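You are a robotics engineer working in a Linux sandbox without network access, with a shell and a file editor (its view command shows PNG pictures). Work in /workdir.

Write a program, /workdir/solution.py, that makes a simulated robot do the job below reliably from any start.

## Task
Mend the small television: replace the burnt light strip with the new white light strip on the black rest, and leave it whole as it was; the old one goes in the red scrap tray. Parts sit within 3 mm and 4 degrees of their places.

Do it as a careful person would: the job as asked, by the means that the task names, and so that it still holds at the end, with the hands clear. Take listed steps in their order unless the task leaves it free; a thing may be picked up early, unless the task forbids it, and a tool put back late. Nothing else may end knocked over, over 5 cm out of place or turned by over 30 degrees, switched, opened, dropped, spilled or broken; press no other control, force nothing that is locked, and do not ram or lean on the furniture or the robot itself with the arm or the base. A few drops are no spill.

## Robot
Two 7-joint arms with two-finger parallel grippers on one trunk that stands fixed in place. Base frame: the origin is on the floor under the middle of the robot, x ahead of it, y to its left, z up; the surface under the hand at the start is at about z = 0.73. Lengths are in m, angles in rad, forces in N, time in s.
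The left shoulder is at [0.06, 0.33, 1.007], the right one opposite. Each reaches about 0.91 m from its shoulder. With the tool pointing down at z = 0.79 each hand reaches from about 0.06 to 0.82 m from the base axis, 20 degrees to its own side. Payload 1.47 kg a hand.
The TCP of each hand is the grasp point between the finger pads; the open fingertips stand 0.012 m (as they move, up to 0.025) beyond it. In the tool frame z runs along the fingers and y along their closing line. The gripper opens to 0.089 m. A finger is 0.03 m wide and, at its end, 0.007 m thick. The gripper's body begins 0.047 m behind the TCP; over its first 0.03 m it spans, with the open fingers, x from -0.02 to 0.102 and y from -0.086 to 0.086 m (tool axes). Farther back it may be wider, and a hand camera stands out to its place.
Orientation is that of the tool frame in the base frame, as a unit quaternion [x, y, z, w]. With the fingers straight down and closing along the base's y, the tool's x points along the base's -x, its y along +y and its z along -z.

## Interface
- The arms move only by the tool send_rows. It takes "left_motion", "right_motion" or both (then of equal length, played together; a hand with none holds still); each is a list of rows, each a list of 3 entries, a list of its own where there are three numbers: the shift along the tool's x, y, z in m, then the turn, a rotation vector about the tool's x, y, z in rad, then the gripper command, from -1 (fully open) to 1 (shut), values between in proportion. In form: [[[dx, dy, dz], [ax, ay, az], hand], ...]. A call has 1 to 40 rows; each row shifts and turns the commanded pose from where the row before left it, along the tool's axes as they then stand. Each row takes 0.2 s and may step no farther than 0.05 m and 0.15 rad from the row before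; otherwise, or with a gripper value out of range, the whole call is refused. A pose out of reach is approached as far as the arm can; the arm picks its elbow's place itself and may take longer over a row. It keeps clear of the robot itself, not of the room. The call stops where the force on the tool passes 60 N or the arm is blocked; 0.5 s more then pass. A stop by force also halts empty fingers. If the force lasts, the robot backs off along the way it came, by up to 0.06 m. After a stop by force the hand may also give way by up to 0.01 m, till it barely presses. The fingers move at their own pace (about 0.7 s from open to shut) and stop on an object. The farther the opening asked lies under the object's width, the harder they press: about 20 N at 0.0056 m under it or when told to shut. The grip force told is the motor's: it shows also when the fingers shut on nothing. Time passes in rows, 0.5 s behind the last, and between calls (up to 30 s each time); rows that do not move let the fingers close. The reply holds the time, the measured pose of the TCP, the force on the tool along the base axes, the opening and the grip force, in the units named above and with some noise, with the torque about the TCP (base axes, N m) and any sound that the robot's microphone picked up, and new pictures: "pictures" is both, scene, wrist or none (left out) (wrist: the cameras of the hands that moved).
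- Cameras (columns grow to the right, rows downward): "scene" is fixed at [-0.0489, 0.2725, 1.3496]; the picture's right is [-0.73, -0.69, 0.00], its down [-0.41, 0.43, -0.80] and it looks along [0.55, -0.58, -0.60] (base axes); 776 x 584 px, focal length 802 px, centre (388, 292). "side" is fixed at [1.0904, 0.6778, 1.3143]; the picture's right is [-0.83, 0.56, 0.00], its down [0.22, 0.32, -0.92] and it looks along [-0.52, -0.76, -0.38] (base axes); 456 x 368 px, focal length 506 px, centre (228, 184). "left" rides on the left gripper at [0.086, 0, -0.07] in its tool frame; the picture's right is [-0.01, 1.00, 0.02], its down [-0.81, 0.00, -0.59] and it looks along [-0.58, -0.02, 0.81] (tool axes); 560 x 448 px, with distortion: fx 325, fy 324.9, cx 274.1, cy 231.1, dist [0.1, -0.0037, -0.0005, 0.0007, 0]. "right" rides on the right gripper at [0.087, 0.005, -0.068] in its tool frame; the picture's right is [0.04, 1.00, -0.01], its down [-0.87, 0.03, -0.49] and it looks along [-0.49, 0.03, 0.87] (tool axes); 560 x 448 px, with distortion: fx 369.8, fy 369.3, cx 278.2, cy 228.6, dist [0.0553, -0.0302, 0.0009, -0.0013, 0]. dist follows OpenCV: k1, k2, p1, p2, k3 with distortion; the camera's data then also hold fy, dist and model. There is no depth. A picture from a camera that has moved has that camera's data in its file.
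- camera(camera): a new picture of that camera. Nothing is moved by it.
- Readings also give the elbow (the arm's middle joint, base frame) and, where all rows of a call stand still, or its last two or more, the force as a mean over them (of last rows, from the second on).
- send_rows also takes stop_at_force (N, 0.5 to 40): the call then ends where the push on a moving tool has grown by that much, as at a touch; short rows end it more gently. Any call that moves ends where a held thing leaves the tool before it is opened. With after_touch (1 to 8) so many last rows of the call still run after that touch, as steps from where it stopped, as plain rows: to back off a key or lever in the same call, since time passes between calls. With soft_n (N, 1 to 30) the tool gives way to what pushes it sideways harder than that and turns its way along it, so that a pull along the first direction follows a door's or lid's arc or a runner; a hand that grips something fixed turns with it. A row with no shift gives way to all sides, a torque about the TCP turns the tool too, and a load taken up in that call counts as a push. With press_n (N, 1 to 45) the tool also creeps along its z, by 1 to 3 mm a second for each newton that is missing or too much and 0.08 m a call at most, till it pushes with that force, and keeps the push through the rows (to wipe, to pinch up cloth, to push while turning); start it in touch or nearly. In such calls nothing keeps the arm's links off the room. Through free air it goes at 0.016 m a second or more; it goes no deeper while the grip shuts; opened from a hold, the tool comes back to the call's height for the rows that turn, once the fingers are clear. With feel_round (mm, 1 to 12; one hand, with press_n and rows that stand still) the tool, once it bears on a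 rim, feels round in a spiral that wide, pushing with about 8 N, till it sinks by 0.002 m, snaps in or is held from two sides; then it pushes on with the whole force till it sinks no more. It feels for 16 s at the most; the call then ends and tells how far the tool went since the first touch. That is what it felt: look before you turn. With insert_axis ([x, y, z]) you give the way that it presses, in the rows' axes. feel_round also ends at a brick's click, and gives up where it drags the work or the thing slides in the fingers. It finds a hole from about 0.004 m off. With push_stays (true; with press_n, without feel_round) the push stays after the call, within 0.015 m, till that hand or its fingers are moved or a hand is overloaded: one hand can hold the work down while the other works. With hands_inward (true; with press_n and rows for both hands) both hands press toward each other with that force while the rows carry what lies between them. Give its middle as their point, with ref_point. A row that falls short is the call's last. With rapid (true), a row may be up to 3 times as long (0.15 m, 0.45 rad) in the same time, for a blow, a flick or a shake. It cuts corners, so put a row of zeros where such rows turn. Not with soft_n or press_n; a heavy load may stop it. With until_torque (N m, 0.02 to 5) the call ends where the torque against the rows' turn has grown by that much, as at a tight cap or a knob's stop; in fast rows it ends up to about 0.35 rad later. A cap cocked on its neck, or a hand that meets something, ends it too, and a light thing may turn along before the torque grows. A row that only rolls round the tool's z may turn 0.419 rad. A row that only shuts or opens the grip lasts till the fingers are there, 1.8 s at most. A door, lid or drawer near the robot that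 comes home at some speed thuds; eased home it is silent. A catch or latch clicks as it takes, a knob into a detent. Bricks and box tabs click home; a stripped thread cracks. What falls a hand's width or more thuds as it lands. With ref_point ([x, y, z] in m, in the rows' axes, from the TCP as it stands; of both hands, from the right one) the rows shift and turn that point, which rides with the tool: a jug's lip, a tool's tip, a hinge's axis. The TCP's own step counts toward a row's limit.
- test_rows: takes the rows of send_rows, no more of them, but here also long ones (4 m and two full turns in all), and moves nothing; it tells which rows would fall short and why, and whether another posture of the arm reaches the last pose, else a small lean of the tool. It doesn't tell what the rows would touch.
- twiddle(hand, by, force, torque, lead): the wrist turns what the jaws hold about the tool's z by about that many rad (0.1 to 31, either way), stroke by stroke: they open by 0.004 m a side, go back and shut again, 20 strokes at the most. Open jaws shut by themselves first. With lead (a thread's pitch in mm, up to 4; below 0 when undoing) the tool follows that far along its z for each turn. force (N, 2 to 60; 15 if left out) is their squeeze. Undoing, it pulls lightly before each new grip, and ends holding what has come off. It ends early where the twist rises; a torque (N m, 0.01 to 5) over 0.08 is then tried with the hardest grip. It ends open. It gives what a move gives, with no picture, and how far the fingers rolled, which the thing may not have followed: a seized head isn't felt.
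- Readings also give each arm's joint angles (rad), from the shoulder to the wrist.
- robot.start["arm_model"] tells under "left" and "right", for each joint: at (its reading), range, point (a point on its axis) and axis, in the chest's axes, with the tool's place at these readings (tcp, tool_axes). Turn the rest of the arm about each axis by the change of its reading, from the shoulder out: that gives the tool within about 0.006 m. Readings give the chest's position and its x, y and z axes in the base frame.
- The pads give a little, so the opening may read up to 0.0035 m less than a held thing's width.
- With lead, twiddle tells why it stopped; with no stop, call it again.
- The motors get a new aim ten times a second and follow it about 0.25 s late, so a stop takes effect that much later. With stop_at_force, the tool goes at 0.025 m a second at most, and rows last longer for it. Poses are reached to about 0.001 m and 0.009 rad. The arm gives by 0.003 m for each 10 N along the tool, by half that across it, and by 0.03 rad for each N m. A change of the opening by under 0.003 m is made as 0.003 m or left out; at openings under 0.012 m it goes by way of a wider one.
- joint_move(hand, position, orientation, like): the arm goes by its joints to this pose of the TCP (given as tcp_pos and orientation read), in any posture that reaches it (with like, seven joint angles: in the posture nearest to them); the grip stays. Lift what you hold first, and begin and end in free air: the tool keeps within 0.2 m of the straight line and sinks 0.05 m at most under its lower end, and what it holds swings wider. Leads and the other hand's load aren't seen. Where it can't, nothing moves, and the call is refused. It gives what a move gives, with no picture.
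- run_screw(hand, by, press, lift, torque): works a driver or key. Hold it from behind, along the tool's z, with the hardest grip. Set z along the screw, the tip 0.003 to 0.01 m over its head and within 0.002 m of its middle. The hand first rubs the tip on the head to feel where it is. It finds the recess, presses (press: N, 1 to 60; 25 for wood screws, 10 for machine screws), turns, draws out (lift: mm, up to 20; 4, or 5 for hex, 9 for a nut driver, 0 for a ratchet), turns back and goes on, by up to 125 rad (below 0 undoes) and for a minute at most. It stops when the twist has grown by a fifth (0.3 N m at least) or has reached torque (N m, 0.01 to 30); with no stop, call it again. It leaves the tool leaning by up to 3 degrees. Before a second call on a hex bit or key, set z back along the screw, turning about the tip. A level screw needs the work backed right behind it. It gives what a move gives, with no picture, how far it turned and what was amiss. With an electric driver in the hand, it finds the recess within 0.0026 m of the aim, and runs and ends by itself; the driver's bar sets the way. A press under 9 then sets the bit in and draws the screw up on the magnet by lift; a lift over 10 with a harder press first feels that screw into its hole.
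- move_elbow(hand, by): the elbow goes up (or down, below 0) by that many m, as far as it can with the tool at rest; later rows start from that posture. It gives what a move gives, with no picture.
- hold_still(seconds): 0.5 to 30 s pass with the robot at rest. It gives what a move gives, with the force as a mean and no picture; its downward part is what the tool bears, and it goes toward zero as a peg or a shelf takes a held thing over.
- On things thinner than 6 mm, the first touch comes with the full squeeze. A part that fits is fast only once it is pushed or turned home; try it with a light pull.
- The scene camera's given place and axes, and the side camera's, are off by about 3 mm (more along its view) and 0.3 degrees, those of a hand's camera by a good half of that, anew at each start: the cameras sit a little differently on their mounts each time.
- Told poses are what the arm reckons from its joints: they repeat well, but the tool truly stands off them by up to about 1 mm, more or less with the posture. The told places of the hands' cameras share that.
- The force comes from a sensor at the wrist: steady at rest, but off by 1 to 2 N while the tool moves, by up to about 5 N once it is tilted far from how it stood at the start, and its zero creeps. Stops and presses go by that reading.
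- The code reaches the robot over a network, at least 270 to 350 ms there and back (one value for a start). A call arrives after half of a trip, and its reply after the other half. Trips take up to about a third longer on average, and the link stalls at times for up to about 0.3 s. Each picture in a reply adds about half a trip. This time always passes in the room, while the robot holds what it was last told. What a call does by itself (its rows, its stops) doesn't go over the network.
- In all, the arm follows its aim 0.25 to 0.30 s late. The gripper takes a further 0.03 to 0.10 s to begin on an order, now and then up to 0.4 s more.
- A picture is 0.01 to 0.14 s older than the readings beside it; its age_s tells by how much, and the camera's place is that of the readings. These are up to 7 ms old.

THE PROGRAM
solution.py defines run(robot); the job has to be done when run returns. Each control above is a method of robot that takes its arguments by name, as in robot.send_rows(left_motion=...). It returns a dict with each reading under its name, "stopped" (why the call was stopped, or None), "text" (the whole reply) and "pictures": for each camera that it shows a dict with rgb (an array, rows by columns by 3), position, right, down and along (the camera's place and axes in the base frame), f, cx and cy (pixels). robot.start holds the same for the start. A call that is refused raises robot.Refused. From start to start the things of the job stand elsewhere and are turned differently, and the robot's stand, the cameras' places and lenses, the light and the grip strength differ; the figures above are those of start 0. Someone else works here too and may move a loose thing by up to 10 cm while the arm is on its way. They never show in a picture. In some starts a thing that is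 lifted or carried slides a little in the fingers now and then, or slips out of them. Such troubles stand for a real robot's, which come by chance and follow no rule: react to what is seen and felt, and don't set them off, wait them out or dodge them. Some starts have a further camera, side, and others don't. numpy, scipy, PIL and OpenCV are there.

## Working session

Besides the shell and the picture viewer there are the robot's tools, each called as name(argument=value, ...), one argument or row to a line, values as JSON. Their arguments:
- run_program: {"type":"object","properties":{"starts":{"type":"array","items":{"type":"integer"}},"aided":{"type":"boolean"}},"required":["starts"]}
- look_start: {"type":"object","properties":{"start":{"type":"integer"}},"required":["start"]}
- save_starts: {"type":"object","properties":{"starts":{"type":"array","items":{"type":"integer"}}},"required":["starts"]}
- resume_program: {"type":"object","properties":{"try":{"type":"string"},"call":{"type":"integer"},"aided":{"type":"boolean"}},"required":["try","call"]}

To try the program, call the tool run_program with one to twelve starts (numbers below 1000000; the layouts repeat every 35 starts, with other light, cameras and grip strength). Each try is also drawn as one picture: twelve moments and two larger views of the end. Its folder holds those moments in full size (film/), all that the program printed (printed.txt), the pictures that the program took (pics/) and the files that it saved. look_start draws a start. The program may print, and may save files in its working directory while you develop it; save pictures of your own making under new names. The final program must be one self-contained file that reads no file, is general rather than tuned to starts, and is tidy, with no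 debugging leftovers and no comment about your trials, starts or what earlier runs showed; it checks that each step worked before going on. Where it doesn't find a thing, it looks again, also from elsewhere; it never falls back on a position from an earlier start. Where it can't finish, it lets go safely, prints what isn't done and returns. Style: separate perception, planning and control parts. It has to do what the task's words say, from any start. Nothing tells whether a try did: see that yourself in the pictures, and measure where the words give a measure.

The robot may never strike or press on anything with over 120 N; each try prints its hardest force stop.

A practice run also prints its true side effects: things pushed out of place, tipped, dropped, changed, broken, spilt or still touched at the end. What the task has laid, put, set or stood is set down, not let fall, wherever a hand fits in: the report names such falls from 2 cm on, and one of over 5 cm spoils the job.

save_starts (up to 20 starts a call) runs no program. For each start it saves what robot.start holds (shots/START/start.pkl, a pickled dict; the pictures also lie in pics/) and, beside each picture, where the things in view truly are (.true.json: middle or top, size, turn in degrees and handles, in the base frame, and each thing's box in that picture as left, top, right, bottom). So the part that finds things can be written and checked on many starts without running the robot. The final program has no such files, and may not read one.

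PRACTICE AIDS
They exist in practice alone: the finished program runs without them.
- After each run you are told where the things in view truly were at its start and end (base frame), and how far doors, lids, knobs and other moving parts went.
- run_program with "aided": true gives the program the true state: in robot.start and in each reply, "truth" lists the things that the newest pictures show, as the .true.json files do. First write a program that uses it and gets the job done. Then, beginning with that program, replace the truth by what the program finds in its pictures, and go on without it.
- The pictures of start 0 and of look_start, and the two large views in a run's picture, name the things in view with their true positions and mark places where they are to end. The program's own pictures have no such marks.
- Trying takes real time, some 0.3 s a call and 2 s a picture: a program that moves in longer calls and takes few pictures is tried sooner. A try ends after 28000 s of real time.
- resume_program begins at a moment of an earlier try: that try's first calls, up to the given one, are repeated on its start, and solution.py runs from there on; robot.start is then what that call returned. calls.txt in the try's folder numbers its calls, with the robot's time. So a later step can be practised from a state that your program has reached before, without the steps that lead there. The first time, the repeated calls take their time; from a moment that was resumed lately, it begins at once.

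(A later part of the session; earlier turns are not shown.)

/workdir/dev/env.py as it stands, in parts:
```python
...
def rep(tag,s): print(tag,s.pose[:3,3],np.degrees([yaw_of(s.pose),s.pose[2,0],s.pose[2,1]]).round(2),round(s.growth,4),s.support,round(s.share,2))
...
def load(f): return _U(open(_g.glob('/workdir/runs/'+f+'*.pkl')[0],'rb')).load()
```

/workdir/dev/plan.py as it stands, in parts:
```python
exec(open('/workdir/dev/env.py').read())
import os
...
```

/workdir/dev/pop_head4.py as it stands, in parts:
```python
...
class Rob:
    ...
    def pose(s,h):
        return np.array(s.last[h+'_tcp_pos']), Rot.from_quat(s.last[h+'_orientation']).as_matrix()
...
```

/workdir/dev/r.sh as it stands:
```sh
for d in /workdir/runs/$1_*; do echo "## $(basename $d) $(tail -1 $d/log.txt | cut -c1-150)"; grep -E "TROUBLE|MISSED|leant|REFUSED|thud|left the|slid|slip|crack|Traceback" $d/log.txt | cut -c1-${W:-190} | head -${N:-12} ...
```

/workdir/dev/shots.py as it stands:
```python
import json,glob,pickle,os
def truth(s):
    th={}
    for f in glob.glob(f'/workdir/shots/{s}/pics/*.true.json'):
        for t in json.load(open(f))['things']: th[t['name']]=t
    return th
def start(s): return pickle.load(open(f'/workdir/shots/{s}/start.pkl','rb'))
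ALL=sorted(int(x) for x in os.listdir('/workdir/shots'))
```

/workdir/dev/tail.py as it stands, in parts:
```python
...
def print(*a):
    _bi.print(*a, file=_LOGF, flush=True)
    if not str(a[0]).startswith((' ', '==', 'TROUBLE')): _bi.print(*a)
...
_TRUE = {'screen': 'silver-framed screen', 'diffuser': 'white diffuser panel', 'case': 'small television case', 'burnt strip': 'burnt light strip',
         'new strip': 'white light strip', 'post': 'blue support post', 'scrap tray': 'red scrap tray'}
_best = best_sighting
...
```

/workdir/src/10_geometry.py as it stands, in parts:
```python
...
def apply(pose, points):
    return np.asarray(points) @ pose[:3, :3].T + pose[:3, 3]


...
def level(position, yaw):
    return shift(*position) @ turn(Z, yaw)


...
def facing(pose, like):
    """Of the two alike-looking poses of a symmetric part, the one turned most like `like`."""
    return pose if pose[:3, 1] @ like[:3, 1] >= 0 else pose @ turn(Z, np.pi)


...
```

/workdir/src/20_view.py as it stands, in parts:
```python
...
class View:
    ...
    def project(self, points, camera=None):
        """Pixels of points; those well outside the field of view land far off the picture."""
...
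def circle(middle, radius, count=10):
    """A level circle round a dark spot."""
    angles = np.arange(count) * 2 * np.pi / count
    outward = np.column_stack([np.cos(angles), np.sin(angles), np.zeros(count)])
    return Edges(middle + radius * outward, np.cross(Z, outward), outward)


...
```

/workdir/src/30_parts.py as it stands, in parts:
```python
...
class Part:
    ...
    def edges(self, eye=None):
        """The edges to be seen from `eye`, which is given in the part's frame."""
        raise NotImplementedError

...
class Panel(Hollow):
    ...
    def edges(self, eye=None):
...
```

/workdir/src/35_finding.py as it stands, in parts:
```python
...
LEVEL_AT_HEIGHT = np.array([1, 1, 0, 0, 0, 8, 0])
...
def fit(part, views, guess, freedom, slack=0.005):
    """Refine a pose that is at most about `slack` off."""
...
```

```bash
cd /workdir && N=14 sh dev/r.sh 033
```

```text
## 033_start1 END call 263 t525 cpu 90
     MISSED scrap tray [ 0.4544 -0.3551  0.7556] [-7.5 -0.   0. ] size 1.0527 n184 0.56 moved [ 2.6 -1.8  0. ] ERR [ 2.4 -0.1 -3. ] -0.5
     MISSED scrap tray [ 0.4498 -0.3615  0.7556] [-7.4 -0.  -0. ] size 1.0527 n96 0.25 moved [4.6 2.1 0. ] ERR [-2.2 -6.5 -3. ] -0.4
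     MISSED scrap tray [ 0.4508 -0.3538  0.7556] [-7.4 -0.   0. ] size 1.0527 n104 0.50 moved [-1.5 -0.2  0. ] ERR [-1.2  1.2 -3. ] -0.4
     MISSED scrap tray [ 0.451  -0.3544  0.7556] [-7.4 -0.   0. ] size 1.0527 n101 0.50 moved [-0.9 -0.3  0. ] ERR [-1.   0.6 -3. ] -0.4
     MISSED burnt strip [ 0.4504 -0.3694  0.7485] [-7.1 -0.1 -3.4] size 1.0527 n85 0.59 moved [-0.4 -4.9  9.8] ERR [-0.6 -2.2  7.5] -0.1
     MISSED burnt strip [ 0.4242 -0.3467  0.7569] [-8.4  2.3  4.6] size 1.0527 n55 0.55 moved [-54.6  25.7  18.1] ERR [-26.9  20.1  15.9] -1.4
     MISSED burnt strip [ 0.45   -0.3667  0.7423] [-7.1 -0.4 -0.5] size 1.0527 n56 0.29 moved [-0.8 -2.2  3.6] ERR [-1.   0.3  1.3] -0.1
     MISSED burnt strip [ 0.4773 -0.377   0.7585] [-7.4 -0.2  1.5] size 1.0527 n80 0.47 moved [-1.3 -3.1 19.7] ERR [ 26.3 -10.1  17.5] -0.4
     MISSED burnt strip [ 0.5405 -0.3077  0.7313] [-8.2  0.7 -0.7] size 1.0527 n82 0.41 moved [-0.6 -0.5 -2.6] ERR [89.4 59.4 -9.7] -1.2
     MISSED burnt strip [ 0.5398 -0.3213  0.7647] [-2.7 -1.8  1.6] size 1.0527 n81 0.56 moved [53.2 16.3 25. ] ERR [88.9 45.6 23.7] 4.3
     MISSED burnt strip [ 0.42   -0.3643  0.7614] [-7.3 -0.2 -0.9] size 1.0527 n95 0.53 moved [-0.1 -0.5 -2.4] ERR [-31.    2.7  20.4] -0.3
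     MISSED burnt strip [ 0.4106 -0.3749  0.7308] [-6.5  1.5 -1. ] size 1.0527 n92 0.52 moved [-0.3  4.4 -8. ] ERR [-40.4  -7.9 -10.2] 0.5
     MISSED burnt strip [0.5875 0.0129 0.7347] [-8.4  0.7 -0.5] size 1.0527 n60 0.40 moved [ 0.8 -0.5 -7.3] 
     MISSED burnt strip [ 0.6229 -0.4241  0.7377] [81.5  0.7  1.3] size 1.0527 n99 0.41 moved [ 12.2  -4.9 -27.9] ERR [171.9 -57.1  -3.3] 88.5
scr 34.9, scr 2.2, dif 2.2, pos -0.3, pos -1.6, bur 0.9, 
## 033_start2 END call 331 t652 cpu 120
     MISSED scrap tray [ 0.4994 -0.24    0.7526] [-21.1  -0.    0. ] size 1.0383 n102 0.50 moved [-1.8  1.7  0. ] ERR [-0.6  1.  -0.8] -0.1
     MISSED scrap tray [ 0.4994 -0.2399  0.7526] [-21.1  -0.    0. ] size 1.0383 n102 0.50 moved [0.2 0.7 0. ] ERR [-0.6  1.1 -0.8] -0.1
     MISSED scrap tray [ 0.4993 -0.2399  0.7526] [-21.1  -0.    0. ] size 1.0383 n102 0.50 moved [-0.9  0.4  0. ] ERR [-0.7  1.1 -0.8] -0.1
     MISSED scrap tray [ 0.4992 -0.2399  0.7526] [-21.1  -0.    0. ] size 1.0383 n103 0.54 moved [-0.8 -0.7  0. ] ERR [-0.8  1.1 -0.8] -0.1
     MISSED scrap tray [0.5754 0.0771 0.7526] [-9.1  0.   0. ] size 1.0383 n50 0.33 moved [16.4 96.2 -0. ] ERR [ 75.4 318.1  -0.8] 11.9
     MISSED scrap tray [ 0.4994 -0.2399  0.7526] [-21.1  -0.    0. ] size 1.0383 n102 0.50 moved [ 0.9 -0.2  0. ] ERR [-0.6  1.1 -0.8] -0.1
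     MISSED scrap tray [0.6241 0.3788 0.7526] [-9.4  0.   0. ] size 1.0383 n57 0.50 moved [ 1.6  1.  -0. ] ERR [124.1 619.8  -0.8] 11.6
     MISSED scrap tray [ 0.4993 -0.2398  0.7526] [-21.1  -0.    0. ] size 1.0383 n102 0.50 moved [-0.8  0.5  0. ] ERR [-0.7  1.2 -0.8] -0.1
     MISSED scrap tray [0.7228 0.3584 0.7526] [-9.3  0.  -0. ] size 1.0383 n57 0.50 moved [-0.9  0.3 -0. ] ERR [222.8 599.4  -0.8] 11.7
TROUBLE put the burnt strip in the scrap tray -> the scrap tray is nowhere to be seen
     MISSED scrap tray [ 0.4994 -0.24    0.7526] [-21.1  -0.    0. ] size 1.0383 n102 0.50 moved [-1.9  1.7  0. ] ERR [-0.6  1.  -0.8] -0.1
     MISSED scrap tray [ 0.4994 -0.2399  0.7526] [-21.1  -0.    0. ] size 1.0383 n102 0.50 moved [0.2 0.7 0. ] ERR [-0.6  1.1 -0.8] -0.1
     MISSED scrap tray [ 0.5004 -0.2405  0.7526] [-20.9  -0.    0. ] size 1.0383 n28 0.68 moved [ 1.1 -0.5  0. ] ERR [ 0.4  0.5 -0.8] 0.1
     MISSED scrap tray [ 0.5089 -0.2183  0.7526] [-21.1   0.    0. ] size 1.0383 n32 0.75 moved [ 9.6 29.5  0. ] ERR [ 8.9 22.7 -0.8] -0.1
scr 34.3, scr 0.6, dif 0.5, pos -0.0, pos -0.4, bur -0.0, 
## 033_start3 END call 293 t679 cpu 170
     MISSED screen [0.5972 0.0178 0.79  ] [8.2 0.  0. ] size 0.9853 n97 0.54 moved [-2.1  3.4  0. ] 
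     MISSED screen [0.738  0.2299 0.79  ] [13.1 -0.   0. ] size 0.9092 n122 0.51 moved [-4.  -2.1 -0. ] 
     MISSED new strip [0.6746 0.0153 0.7887] [  7.6 -11.   -1. ] size 1.0707 n212 0.20 moved [ -56.5 -153.1   45. ] ERR [ 320.2 -212.5   47.7] 7.6
     MISSED scrap tray [ 0.4156 -0.1687  0.7532] [13.2 -0.   0. ] size 1.0707 n31 0.40 moved [-0.6  4.4 -0. ] ERR [-0.4  5.3  2.4] 0.2
     MISSED scrap tray [ 0.4155 -0.1682  0.7532] [13.1 -0.   0. ] size 1.0707 n37 0.60 moved [ 1.7  2.  -0. ] ERR [-0.5  5.8  2.4] 0.1
     MISSED burnt strip [ 0.4173 -0.1769  0.7455] [12.7  0.2 -4.7] size 1.0707 n54 0.42 moved [ 1.1 -4.6  9.5] ERR [ 1.2 -4.7 11.5] -0.3
     MISSED burnt strip [ 0.4089 -0.1513  0.7335] [12.5 -0.3  2.9] size 1.0707 n59 0.42 moved [-21.1  -5.   -2.6] ERR [-7.1 20.6 -0.5] -0.5
     MISSED burnt strip [ 0.4138 -0.1719  0.7354] [13.4 -0.   1.9] size 1.0707 n65 0.44 moved [-2.3  0.4 -0.6] ERR [-2.2 -0.   1.5] 0.4
TROUBLE put the burnt strip in the scrap tray -> the burnt strip doesn't lie where it was put
     MISSED burnt strip [ 0.4518 -0.168   0.7357] [11.8 -8.4 -3.5] size 1.0707 n56 0.47 moved [-0.9  2.4 -2.5] ERR [36.2  4.3  1.7] -1.2
     MISSED burnt strip [ 0.4449 -0.1381  0.7343] [12.5 -0.5  0.6] size 1.0707 n65 0.47 moved [-0.4  3.3 -3.9] ERR [28.9 33.9  0.4] -0.5
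     MISSED burnt strip [0.4985 0.0057 0.7289] [8.7 0.1 0.7] size 1.0707 n80 0.32 moved [ -6.    1.1 -38.5] ERR [ 82.5 177.7  -5.1] -4.3
     MISSED burnt strip [ 0.4598 -0.1912  0.7397] [12.3  0.2  0.9] size 1.0707 n108 0.53 moved [  8.2 -45.9   1.5] ERR [ 43.8 -19.2   5.7] -0.7
     MISSED burnt strip [ 0.4852 -0.0156  0.7341] [ 7.8 -1.6  1.8] size 1.0707 n60 0.24 moved [ 1.  -1.3  1. ] ERR [ 69.3 156.3   0.2] -5.2
scr 30.5, scr -2.3, dif -1.9, pos 0.9, pos 0.5, bur -1.7, 
## 033_start4 END call 236 t512 cpu 102
     MISSED scrap tray [ 0.4102 -0.1808  0.7432] [10.9  0.  -0. ] size 0.9422 n22 0.66 moved [ 1.5 -7.   0. ] ERR [ 0.2 -5.8 -0.1] -0.1
     MISSED scrap tray [ 0.4103 -0.181   0.7432] [10.9 -0.   0. ] size 0.9422 n23 0.69 moved [ 0.1 -3.1  0. ] ERR [ 0.3 -6.  -0.1] -0.1
     MISSED scrap tray [0.3541 0.0118 0.7432] [11.  0. -0.] size 0.9422 n30 0.74 moved [ 1.3 -5.6  0. ] ERR [-55.9 186.8  -0.1] 0.0
     MISSED scrap tray [ 0.3706 -0.1806  0.7432] [10.4  0.   0. ] size 0.9422 n46 0.38 moved [-27.5  -5.9   0. ] ERR [-39.4  -5.6  -0.1] -0.6
     MISSED scrap tray [ 0.2937 -0.0038  0.7432] [11.5 -0.   0. ] size 0.9422 n43 0.59 moved [-6.8 -1.   0. ] ERR [-116.3  171.2   -0.1] 0.5
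     MISSED scrap tray [ 0.4263 -0.3828  0.7432] [11.8  0.   0. ] size 0.9422 n50 0.50 moved [-0.5  0.6 -0. ] ERR [  16.3 -207.8   -0.1] 0.8
     MISSED scrap tray [0.4681 0.3834 0.7432] [10.4 -0.  -0. ] size 0.9422 n50 0.50 moved [193.9 251.2   0. ] ERR [ 58.1 558.4  -0.1] -0.6
     MISSED scrap tray [ 0.6038 -0.3773  0.7432] [-79.3   0.    0. ] size 0.9422 n0 0.00 moved [0. 0. 0.] ERR [ 193.8 -202.3   -0.1] 89.7
     MISSED scrap tray [0.433  0.5612 0.7432] [101.5   0.   -0. ] size 0.9422 n52 0.76 moved [-225.8   96.1    0. ] ERR [ 23.  736.2  -0.1] -89.5
TROUBLE put the burnt strip in the scrap tray -> the scrap tray is nowhere to be seen
     MISSED scrap tray [ 0.4083 -0.1732  0.7432] [10.6  0.   0. ] size 0.9422 n87 0.55 moved [-0.4  0.6  0. ] ERR [-1.7  1.8 -0.1] -0.4
     MISSED burnt strip [ 0.4089 -0.1724  0.7286] [10.8 -0.1 -0.5] size 0.9422 n54 0.28 moved [0.4 1.6 0.9] ERR [0.9 0.6 0.3] -0.2
     MISSED burnt strip [ 0.4376 -0.1676  0.7218] [10.6  0.2  0.6] size 0.9422 n70 0.47 moved [ 1.2 -2.4 -5.8] ERR [29.6  5.4 -6.5] -0.4
     MISSED burnt strip [ 0.4444 -0.2018  0.7253] [10.4  0.1  0.4] size 0.9422 n84 0.50 moved [ 1.4  0.8 -2.4] ERR [ 36.4 -28.8  -3. ] -0.6
scr 29.1, scr 1.1, dif 0.5, pos 0.3, pos 0.0, bur 3.1, 
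```

View /workdir/runs/033_start1/film.png

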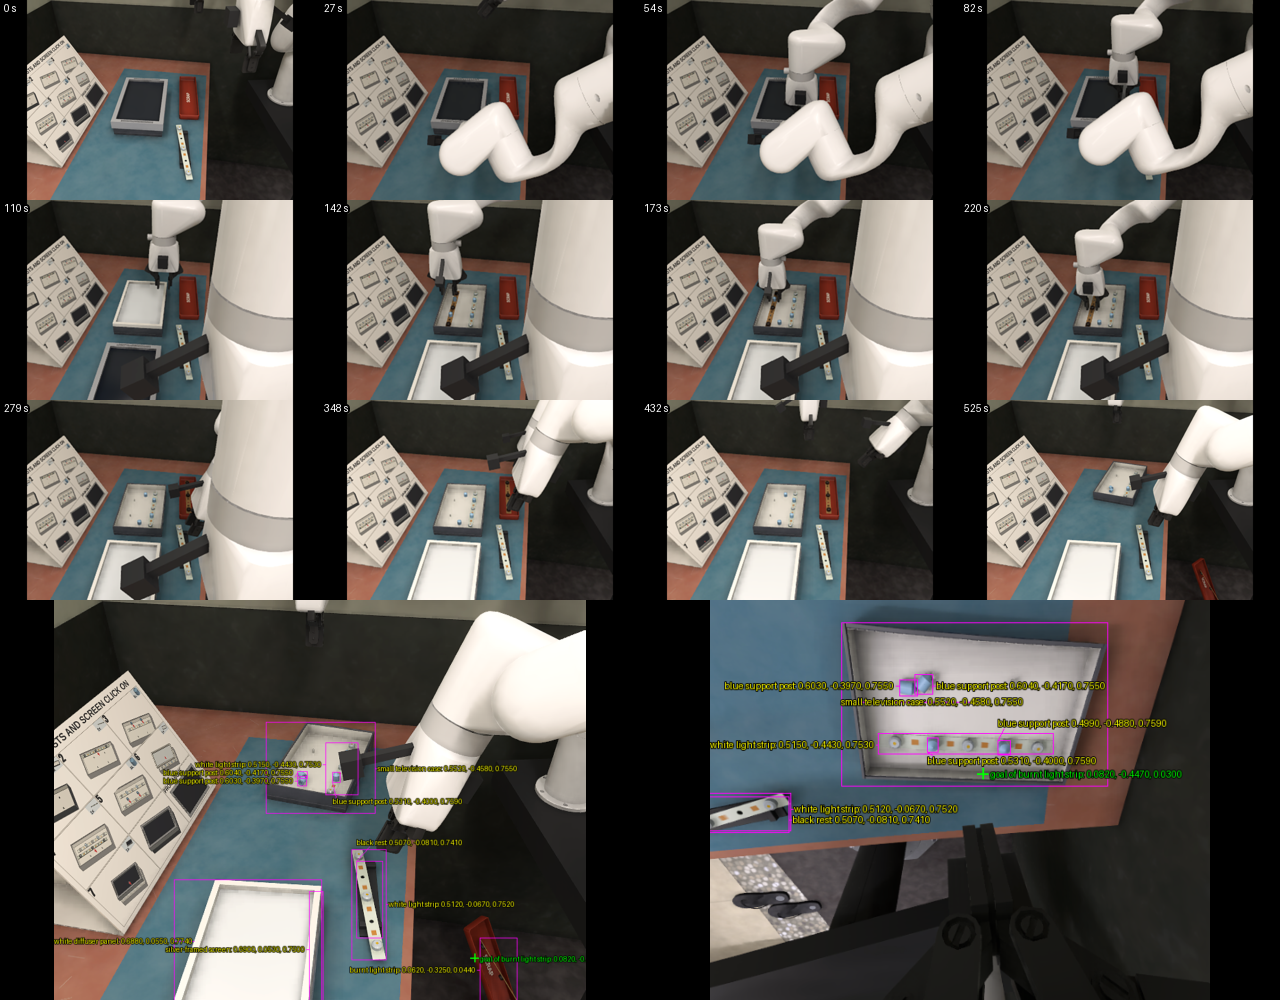

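```bash
cd /workdir && grep -v MISSED runs/033_start1/log.txt | tail -48 | cut -c1-220
```

```text
  227 send_ r2 t461 p[0.4144, -0.3639, 0.8411] F[-0.1, -0.3, 0.4] w0.0304 q3=-0.06 q7=-0.17 
  228 look right
  229 send_ r3 t464 p[0.4214, -0.3618, 0.9163] F[0.2, 0.1, 0.3] w0.0304 q3=-0.02 q7=-0.13 
  230 look right
     saw burnt strip [ 0.5529 -0.2957  0.7387] [-8.8  1.9 -1.7] size 1.0527 n111 0.50 moved [ 0.6  8.2 -0. ] ERR [101.8  71.4  -2.3] -1.8
  231 send_ r4 t467 p[0.5165, -0.294, 0.8414] F[0.2, 0.0, -0.2] w0.0304 q3=0.15 q7=0.16 
  232 look right
  233 send_ r2 t471 p[0.5156, -0.2942, 0.8806] F[0.3, -0.1, 0.2] w0.0304 q3=0.15 q7=0.10 
  234 joint r t474 p[0.5513, -0.4017, 0.9399] F[0.4, 0.1, 0.3] w0.0304 q3=0.02 q7=0.21 
  235 look right
     saw burnt strip [ 0.4757 -0.3786  0.7358] [-7.1 10.8 -0.4] size 1.0527 n111 0.53 moved [-4.9 -0.9 -2.9] ERR [ 24.2 -11.5  -5.2] -0.1
  236 joint r t478 p[0.4384, -0.3785, 0.8806] F[0.2, 0.0, 0.4] w0.0304 q3=0.02 q7=-0.26 
  237 send_ r2 t479 p[0.4386, -0.379, 0.8386] F[0.2, -0.2, 0.0] w0.0304 q3=-0.01 q7=-0.30 
  238 look right
  239 send_ r5 t482 p[0.4421, -0.2518, 0.9116] F[0.9, -0.2, 0.3] w0.0304 q3=0.34 q7=0.15 
  240 look right
     saw burnt strip [ 0.5561 -0.2677  0.7394] [-8.3  0.2  0.5] size 1.0527 n111 0.53 moved [-0.9  4.   0.7] ERR [105.1  99.2  -1.6] -1.3
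  241 send_ r3 t485 p[0.5199, -0.2671, 0.8417] F[0.2, 0.3, 0.2] w0.0304 q3=0.39 q7=0.35 
  242 look right
  243 send_ r2 t488 p[0.5194, -0.2671, 0.8808] F[0.4, -0.5, 0.1] w0.0304 q3=0.39 q7=0.20 
  244 joint r t490 p[0.4258, -0.5036, 0.912] F[0.6, -0.4, 0.2] w0.0304 q3=-0.03 q7=-0.73 
  245 look right
     saw burnt strip [ 0.4183 -0.3728  0.74  ] [-7.2  0.4 -0.3] size 1.0527 n71 0.48 moved [-58.6  22.8   1.2] ERR [-32.8  -5.8  -1. ] -0.2
  246 send_ r5 t494 p[0.3841, -0.3859, 0.8424] F[0.7, -0.3, 0.0] w0.0304 q3=-0.06 q7=-1.05 
  247 look right
  248 send_ l4 t498 p[0.501, 0.0051, 0.9413] F[-0.1, 0.5, 0.3] w0.0000 q3=-0.12 q7=0.92 
  249 look left
  250 send_ r2 t500 p[0.3843, -0.3869, 0.8811] F[-0.2, 0.0, 0.6] w0.0304 q3=-0.01 q7=-0.95 
  251 joint r t503 p[0.5992, -0.5583, 0.9128] F[0.2, -0.5, 0.2] w0.0304 q3=-0.01 q7=-0.64 
  252 look right
     saw burnt strip [ 0.6107 -0.4164  0.7605] [81.5  0.7 -0.5] size 1.0527 n101 0.55 moved [-21.4  -8.3  21.8] ERR [159.6 -49.4  19.5] 88.5
  253 send_ r10 t508 p[0.5955, -0.4496, 0.8632] F[-0.3, -0.4, 0.1] w0.0304 q3=0.23 q7=-1.74 
  254 look right
     saw burnt strip [ 0.6317 -0.4247  0.757 ] [81.7 -0.1 -0.2] size 1.0527 n94 0.62 moved [ 1.2 -1.1 -3.5] ERR [180.7 -57.6  16. ] 88.7
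  255 send_ r1 t510 p[0.5955, -0.4495, 0.8808] F[0.1, -0.3, 0.1] w0.0304 q3=0.23 q7=-1.72 
  256 joint r t513 p[0.6311, -0.4242, 0.8778] F[0.2, -0.6, 0.2] w0.0304 q3=-0.01 q7=-0.02 
  257 send_ r1 t514 p[0.6309, -0.4244, 0.8433] F[0.3, -0.1, 0.2] w0.0304 q3=-0.01 q7=-0.03 
  258 look right
     saw burnt strip [ 0.6276 -0.4218  0.7572] [81.8  0.   3.6] size 1.0527 n84 0.61 moved [ 9.1 -2.5  0.1] ERR [176.8 -54.9  16.2] 88.8
  259 send_ r2 t517 p[0.6291, -0.4215, 0.8013] F[0.5, -0.5, 0.1] w0.0304 q3=-0.01 q7=-0.01 
  260 send_ r12 t520 p[0.6293, -0.4212, 0.7836] F[0.0, -0.3, 0.1] w0.0304 q3=-0.01 q7=-0.02 
  261 send_ r2 t522 p[0.6294, -0.4211, 0.7838] F[-0.06, 1.28, 0.09] w0.0038 q3=-0.01 q7=-0.02 
TROUBLE put the burnt strip in the scrap tray -> the burnt strip isn't between the fingers
Couldn't put the burnt strip in the scrap tray: the burnt strip isn't between the fingers.
Not done: put the burnt strip in the scrap tray; fit the new strip; press on the first post; press on the second post; put back the diffuser; put back the screen; click the screen home
  262 send_ r3 t523 p[0.629, -0.4221, 0.8774] F[0.3, 0.0, -6.5] w0.0080 q3=-0.02 q7=-0.01 
  263 joint r t525 p[0.5696, -0.4384, 1.0276] F[-1.0, -0.3, -4.0] w0.0000 q3=-0.04 q7=-0.01 ['heard: thud', 'stopped (right hand): the held thing left the tool; the commanded pose is now the measured one']
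END call 263 t525 cpu 90
```

```bash
cd /workdir && for s in 1 2 3 4; do sed -n '/step 7 /,$p' runs/033_start$s/log.txt | grep -E "look|tray|burnt" | head -14 | cut -c1-130; echo; done
```

```text
== step 7 put the burnt strip in the scrap tray: call 84 t188 cpu 20
  87 look right
     MISSED scrap tray [ 0.4498 -0.3615  0.7556] [-7.4 -0.  -0. ] size 1.0527 n96 0.25 moved [4.6 2.1 0. ] ERR [-2.2 -6.5 -3. ] -0
     MISSED scrap tray [ 0.4508 -0.3538  0.7556] [-7.4 -0.   0. ] size 1.0527 n104 0.50 moved [-1.5 -0.2  0. ] ERR [-1.2  1.2 -3. 
  89 look right
     saw scrap tray [ 0.4511 -0.3548  0.7556] [-7.5 -0.   0. ] size 1.0527 n116 1.00 moved [-0.9  1.4  0. ] ERR [-0.9  0.2 -3. ] -
  91 look right
     MISSED scrap tray [ 0.451  -0.3544  0.7556] [-7.4 -0.   0. ] size 1.0527 n101 0.50 moved [-0.9 -0.3  0. ] ERR [-1.   0.6 -3. 
  93 look right
     saw scrap tray [ 0.4532 -0.3556  0.7556] [-7.4 -0.  -0. ] size 1.0527 n108 1.00 moved [3.6 0.2 0. ] ERR [ 1.2 -0.6 -3. ] -0.4
  95 look right
     saw scrap tray [ 0.4525 -0.3568  0.7556] [-7.4 -0.   0. ] size 1.0527 n101 0.96 moved [ 3.4 -2.5 -0. ] ERR [ 0.5 -1.8 -3. ] -
  99 look right
     saw burnt strip [ 0.6791 -0.2862  0.7485] [-8.4  0.   0. ] size 1.0527 n137 1.00 moved [-0.1 -0.   1.1] ERR [ 0.1  1.8 -1.5] 

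== step 7 put the burnt strip in the scrap tray: call 88 t200 cpu 20
  92 look right
     MISSED scrap tray [ 0.4994 -0.24    0.7526] [-21.1  -0.    0. ] size 1.0383 n102 0.50 moved [-1.8  1.7  0. ] ERR [-0.6  1.  -
     MISSED scrap tray [ 0.4994 -0.2399  0.7526] [-21.1  -0.    0. ] size 1.0383 n102 0.50 moved [0.2 0.7 0. ] ERR [-0.6  1.1 -0.8
  94 look right
     saw scrap tray [ 0.4975 -0.2395  0.7526] [-21.1   0.    0. ] size 1.0383 n112 0.96 moved [-4.8 -0.3 -0. ] ERR [-2.5  1.5 -0.8
  96 look right
     MISSED scrap tray [ 0.4993 -0.2399  0.7526] [-21.1  -0.    0. ] size 1.0383 n102 0.50 moved [-0.9  0.4  0. ] ERR [-0.7  1.1 -
  99 look right
     saw scrap tray [ 0.4997 -0.2394  0.7526] [-21.1  -0.   -0. ] size 1.0383 n114 1.00 moved [ 2.  -1.9 -0. ] ERR [-0.3  1.6 -0.8
  101 look right
     MISSED scrap tray [ 0.4992 -0.2399  0.7526] [-21.1  -0.    0. ] size 1.0383 n103 0.54 moved [-0.8 -0.7  0. ] ERR [-0.8  1.1 -
  104 look left
     MISSED scrap tray [0.5754 0.0771 0.7526] [-9.1  0.   0. ] size 1.0383 n50 0.33 moved [16.4 96.2 -0. ] ERR [ 75.4 318.1  -0.8]

== step 7 put the burnt strip in the scrap tray: call 96 t222 cpu 24
  100 look right
     saw scrap tray [ 0.4162 -0.1731  0.7532] [13.  0.  0.] size 1.0707 n98 1.00 moved [-1.5 -1.   0. ] ERR [0.2 0.9 2.4] 0.0
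  103 look right
     saw burnt strip [0.5465 0.024  0.7427] [ 8.5  0.  -0. ] size 1.0707 n134 1.00 moved [-0.1 -0.  -0.6] ERR [ 0.5  0.  -0.3] 0.5
  108 look right
     MISSED scrap tray [ 0.4156 -0.1687  0.7532] [13.2 -0.   0. ] size 1.0707 n31 0.40 moved [-0.6  4.4 -0. ] ERR [-0.4  5.3  2.4]
     MISSED scrap tray [ 0.4155 -0.1682  0.7532] [13.1 -0.   0. ] size 1.0707 n37 0.60 moved [ 1.7  2.  -0. ] ERR [-0.5  5.8  2.4]
  110 look left
     saw scrap tray [ 0.4161 -0.1722  0.7532] [13.  0.  0.] size 1.0707 n41 1.00 moved [-2.1 -5.6  0. ] ERR [0.1 1.8 2.4] -0.0
  112 look left
     saw scrap tray [ 0.4161 -0.1724  0.7532] [12.9 -0.  -0. ] size 1.0707 n37 1.00 moved [-0.  -3.7 -0. ] ERR [0.1 1.6 2.4] -0.1
     short burnt strip -1.7
  117 look right

== step 7 put the burnt strip in the scrap tray: call 89 t195 cpu 21
  94 look left
     saw scrap tray [ 0.4088 -0.1738  0.7432] [10.7  0.   0. ] size 0.9422 n102 1.00 moved [-0.5  1.   0. ] ERR [-1.2  1.2 -0.1] -
  101 look right
     saw burnt strip [0.5863 0.0867 0.735 ] [10.8  0.   0. ] size 0.9422 n110 0.96 moved [-0.2 -0.2 -0.9] ERR [-0.7 -0.3 -1.3] -0.
  106 look right
     MISSED scrap tray [ 0.4102 -0.1808  0.7432] [10.9  0.  -0. ] size 0.9422 n22 0.66 moved [ 1.5 -7.   0. ] ERR [ 0.2 -5.8 -0.1]
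     MISSED scrap tray [ 0.4103 -0.181   0.7432] [10.9 -0.   0. ] size 0.9422 n23 0.69 moved [ 0.1 -3.1  0. ] ERR [ 0.3 -6.  -0.1]
  108 look left
     MISSED scrap tray [0.3541 0.0118 0.7432] [11.  0. -0.] size 0.9422 n30 0.74 moved [ 1.3 -5.6  0. ] ERR [-55.9 186.8  -0.1] 0.
  112 look left
     saw scrap tray [ 0.4099 -0.1731  0.7432] [10.9 -0.   0. ] size 0.9422 n48 1.00 moved [12.4  4.7  0. ] ERR [-0.1  1.9 -0.1] -0
  114 look left
     MISSED scrap tray [ 0.3706 -0.1806  0.7432] [10.4  0.   0. ] size 0.9422 n46 0.38 moved [-27.5  -5.9   0. ] ERR [-39.4  -5.6 
```

```bash
cd /workdir && cat >> dev/env.py <<'EOF'
TRUE={'screen':'silver-framed screen','diffuser':'white diffuser panel','case':'small television case','burnt strip':'burnt light strip','new strip':'white light strip','post':'blue support post','scrap tray':'red scrap tray'}
def part_in(d,name,k=0): return [p for p in d['parts'] if p.name==name][k]
def true_pose(d,part):
    ts=[t for t in d['truth'] if t['name']==TRUE[part.name]]
    if not ts: return None
    t=min(ts,key=lambda t:np.linalg.norm(part.pose[:3,3]-t['centre']))
    return facing(level((*t['centre'][:2],t['centre'][2]-(part.top+part.bottom)/2),np.radians(t['yaw']+90)),part.pose)
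def mont(ims,out,cols=3):
    while len(ims)%cols: ims.append(np.zeros_like(ims[0]))
    cv2.imwrite(out,np.vstack([np.hstack(ims[i:i+cols]) for i in range(0,len(ims),cols)]))
def pic(v,part=None,pose=None,k=1):
    im=cv2.resize(v.rgb.astype(np.uint8)[:,:,::-1],None,fx=k,fy=k,interpolation=cv2.INTER_CUBIC)
    if part is not None and pose is not None:
        e=part.edges(apply(np.linalg.inv(pose),v.eye))
        for p in v.project(apply(pose,e.points)): cv2.circle(im,tuple(np.rint((p+0.5)*k-0.5).astype(int).tolist()),1,(0,255,0),-1)
    return im
EOF
cat > /tmp/x.py <<'EOF'
exec(open('/workdir/dev/env.py').read())
ims=[]
for f in ('1/v087','2/v092','3/v108','3/v117','4/v106'):
    d=load('033_start'+f); p=part_in(d,'scrap tray'); s=fit(p,[d['view']],true_pose(d,p),LEVEL_AT_HEIGHT); rep(f,s)
    print([t['size'] for t in d['truth'] if t['name']=='red scrap tray'],2*p.half,p.bottom)
    ims.append(pic(d['view'],p,s.pose))
import glob
d=load('033_start1/v228'); ims.append(pic(d['view']))
mont(ims,'/tmp/a.png')
EOF
python /tmp/x.py
```

```text
1/v087 [ 0.4508 -0.3555  0.7586] [-7.42  0.    0.  ] 1.0 101 0.5
[[0.272, 0.073, 0.023]] [0.0737 0.2737] -0.023158374945404254
2/v092 [ 0.4992 -0.2404  0.7534] [-21.07  -0.     0.  ] 1.0 114 1.0
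[[0.27, 0.073, 0.023]] [0.0727 0.27  ] -0.02284194847575142
3/v108 [ 0.4156 -0.1707  0.7508] [13.09  0.    0.  ] 1.0 19 0.4
[[0.28, 0.075, 0.024]] [0.0749 0.2784] -0.023554942302823744
3/v117 [ 0.4154 -0.1708  0.7508] [13.07 -0.    0.  ] 1.0 29 0.53
[[0.28, 0.075, 0.024]] [0.0749 0.2784] -0.023554942302823744
4/v106 [ 0.4102 -0.1804  0.7434] [10.83 -0.   -0.  ] 1.0 23 0.69
[[0.245, 0.066, 0.021]] [0.066 0.245] -0.020728473359643836
```

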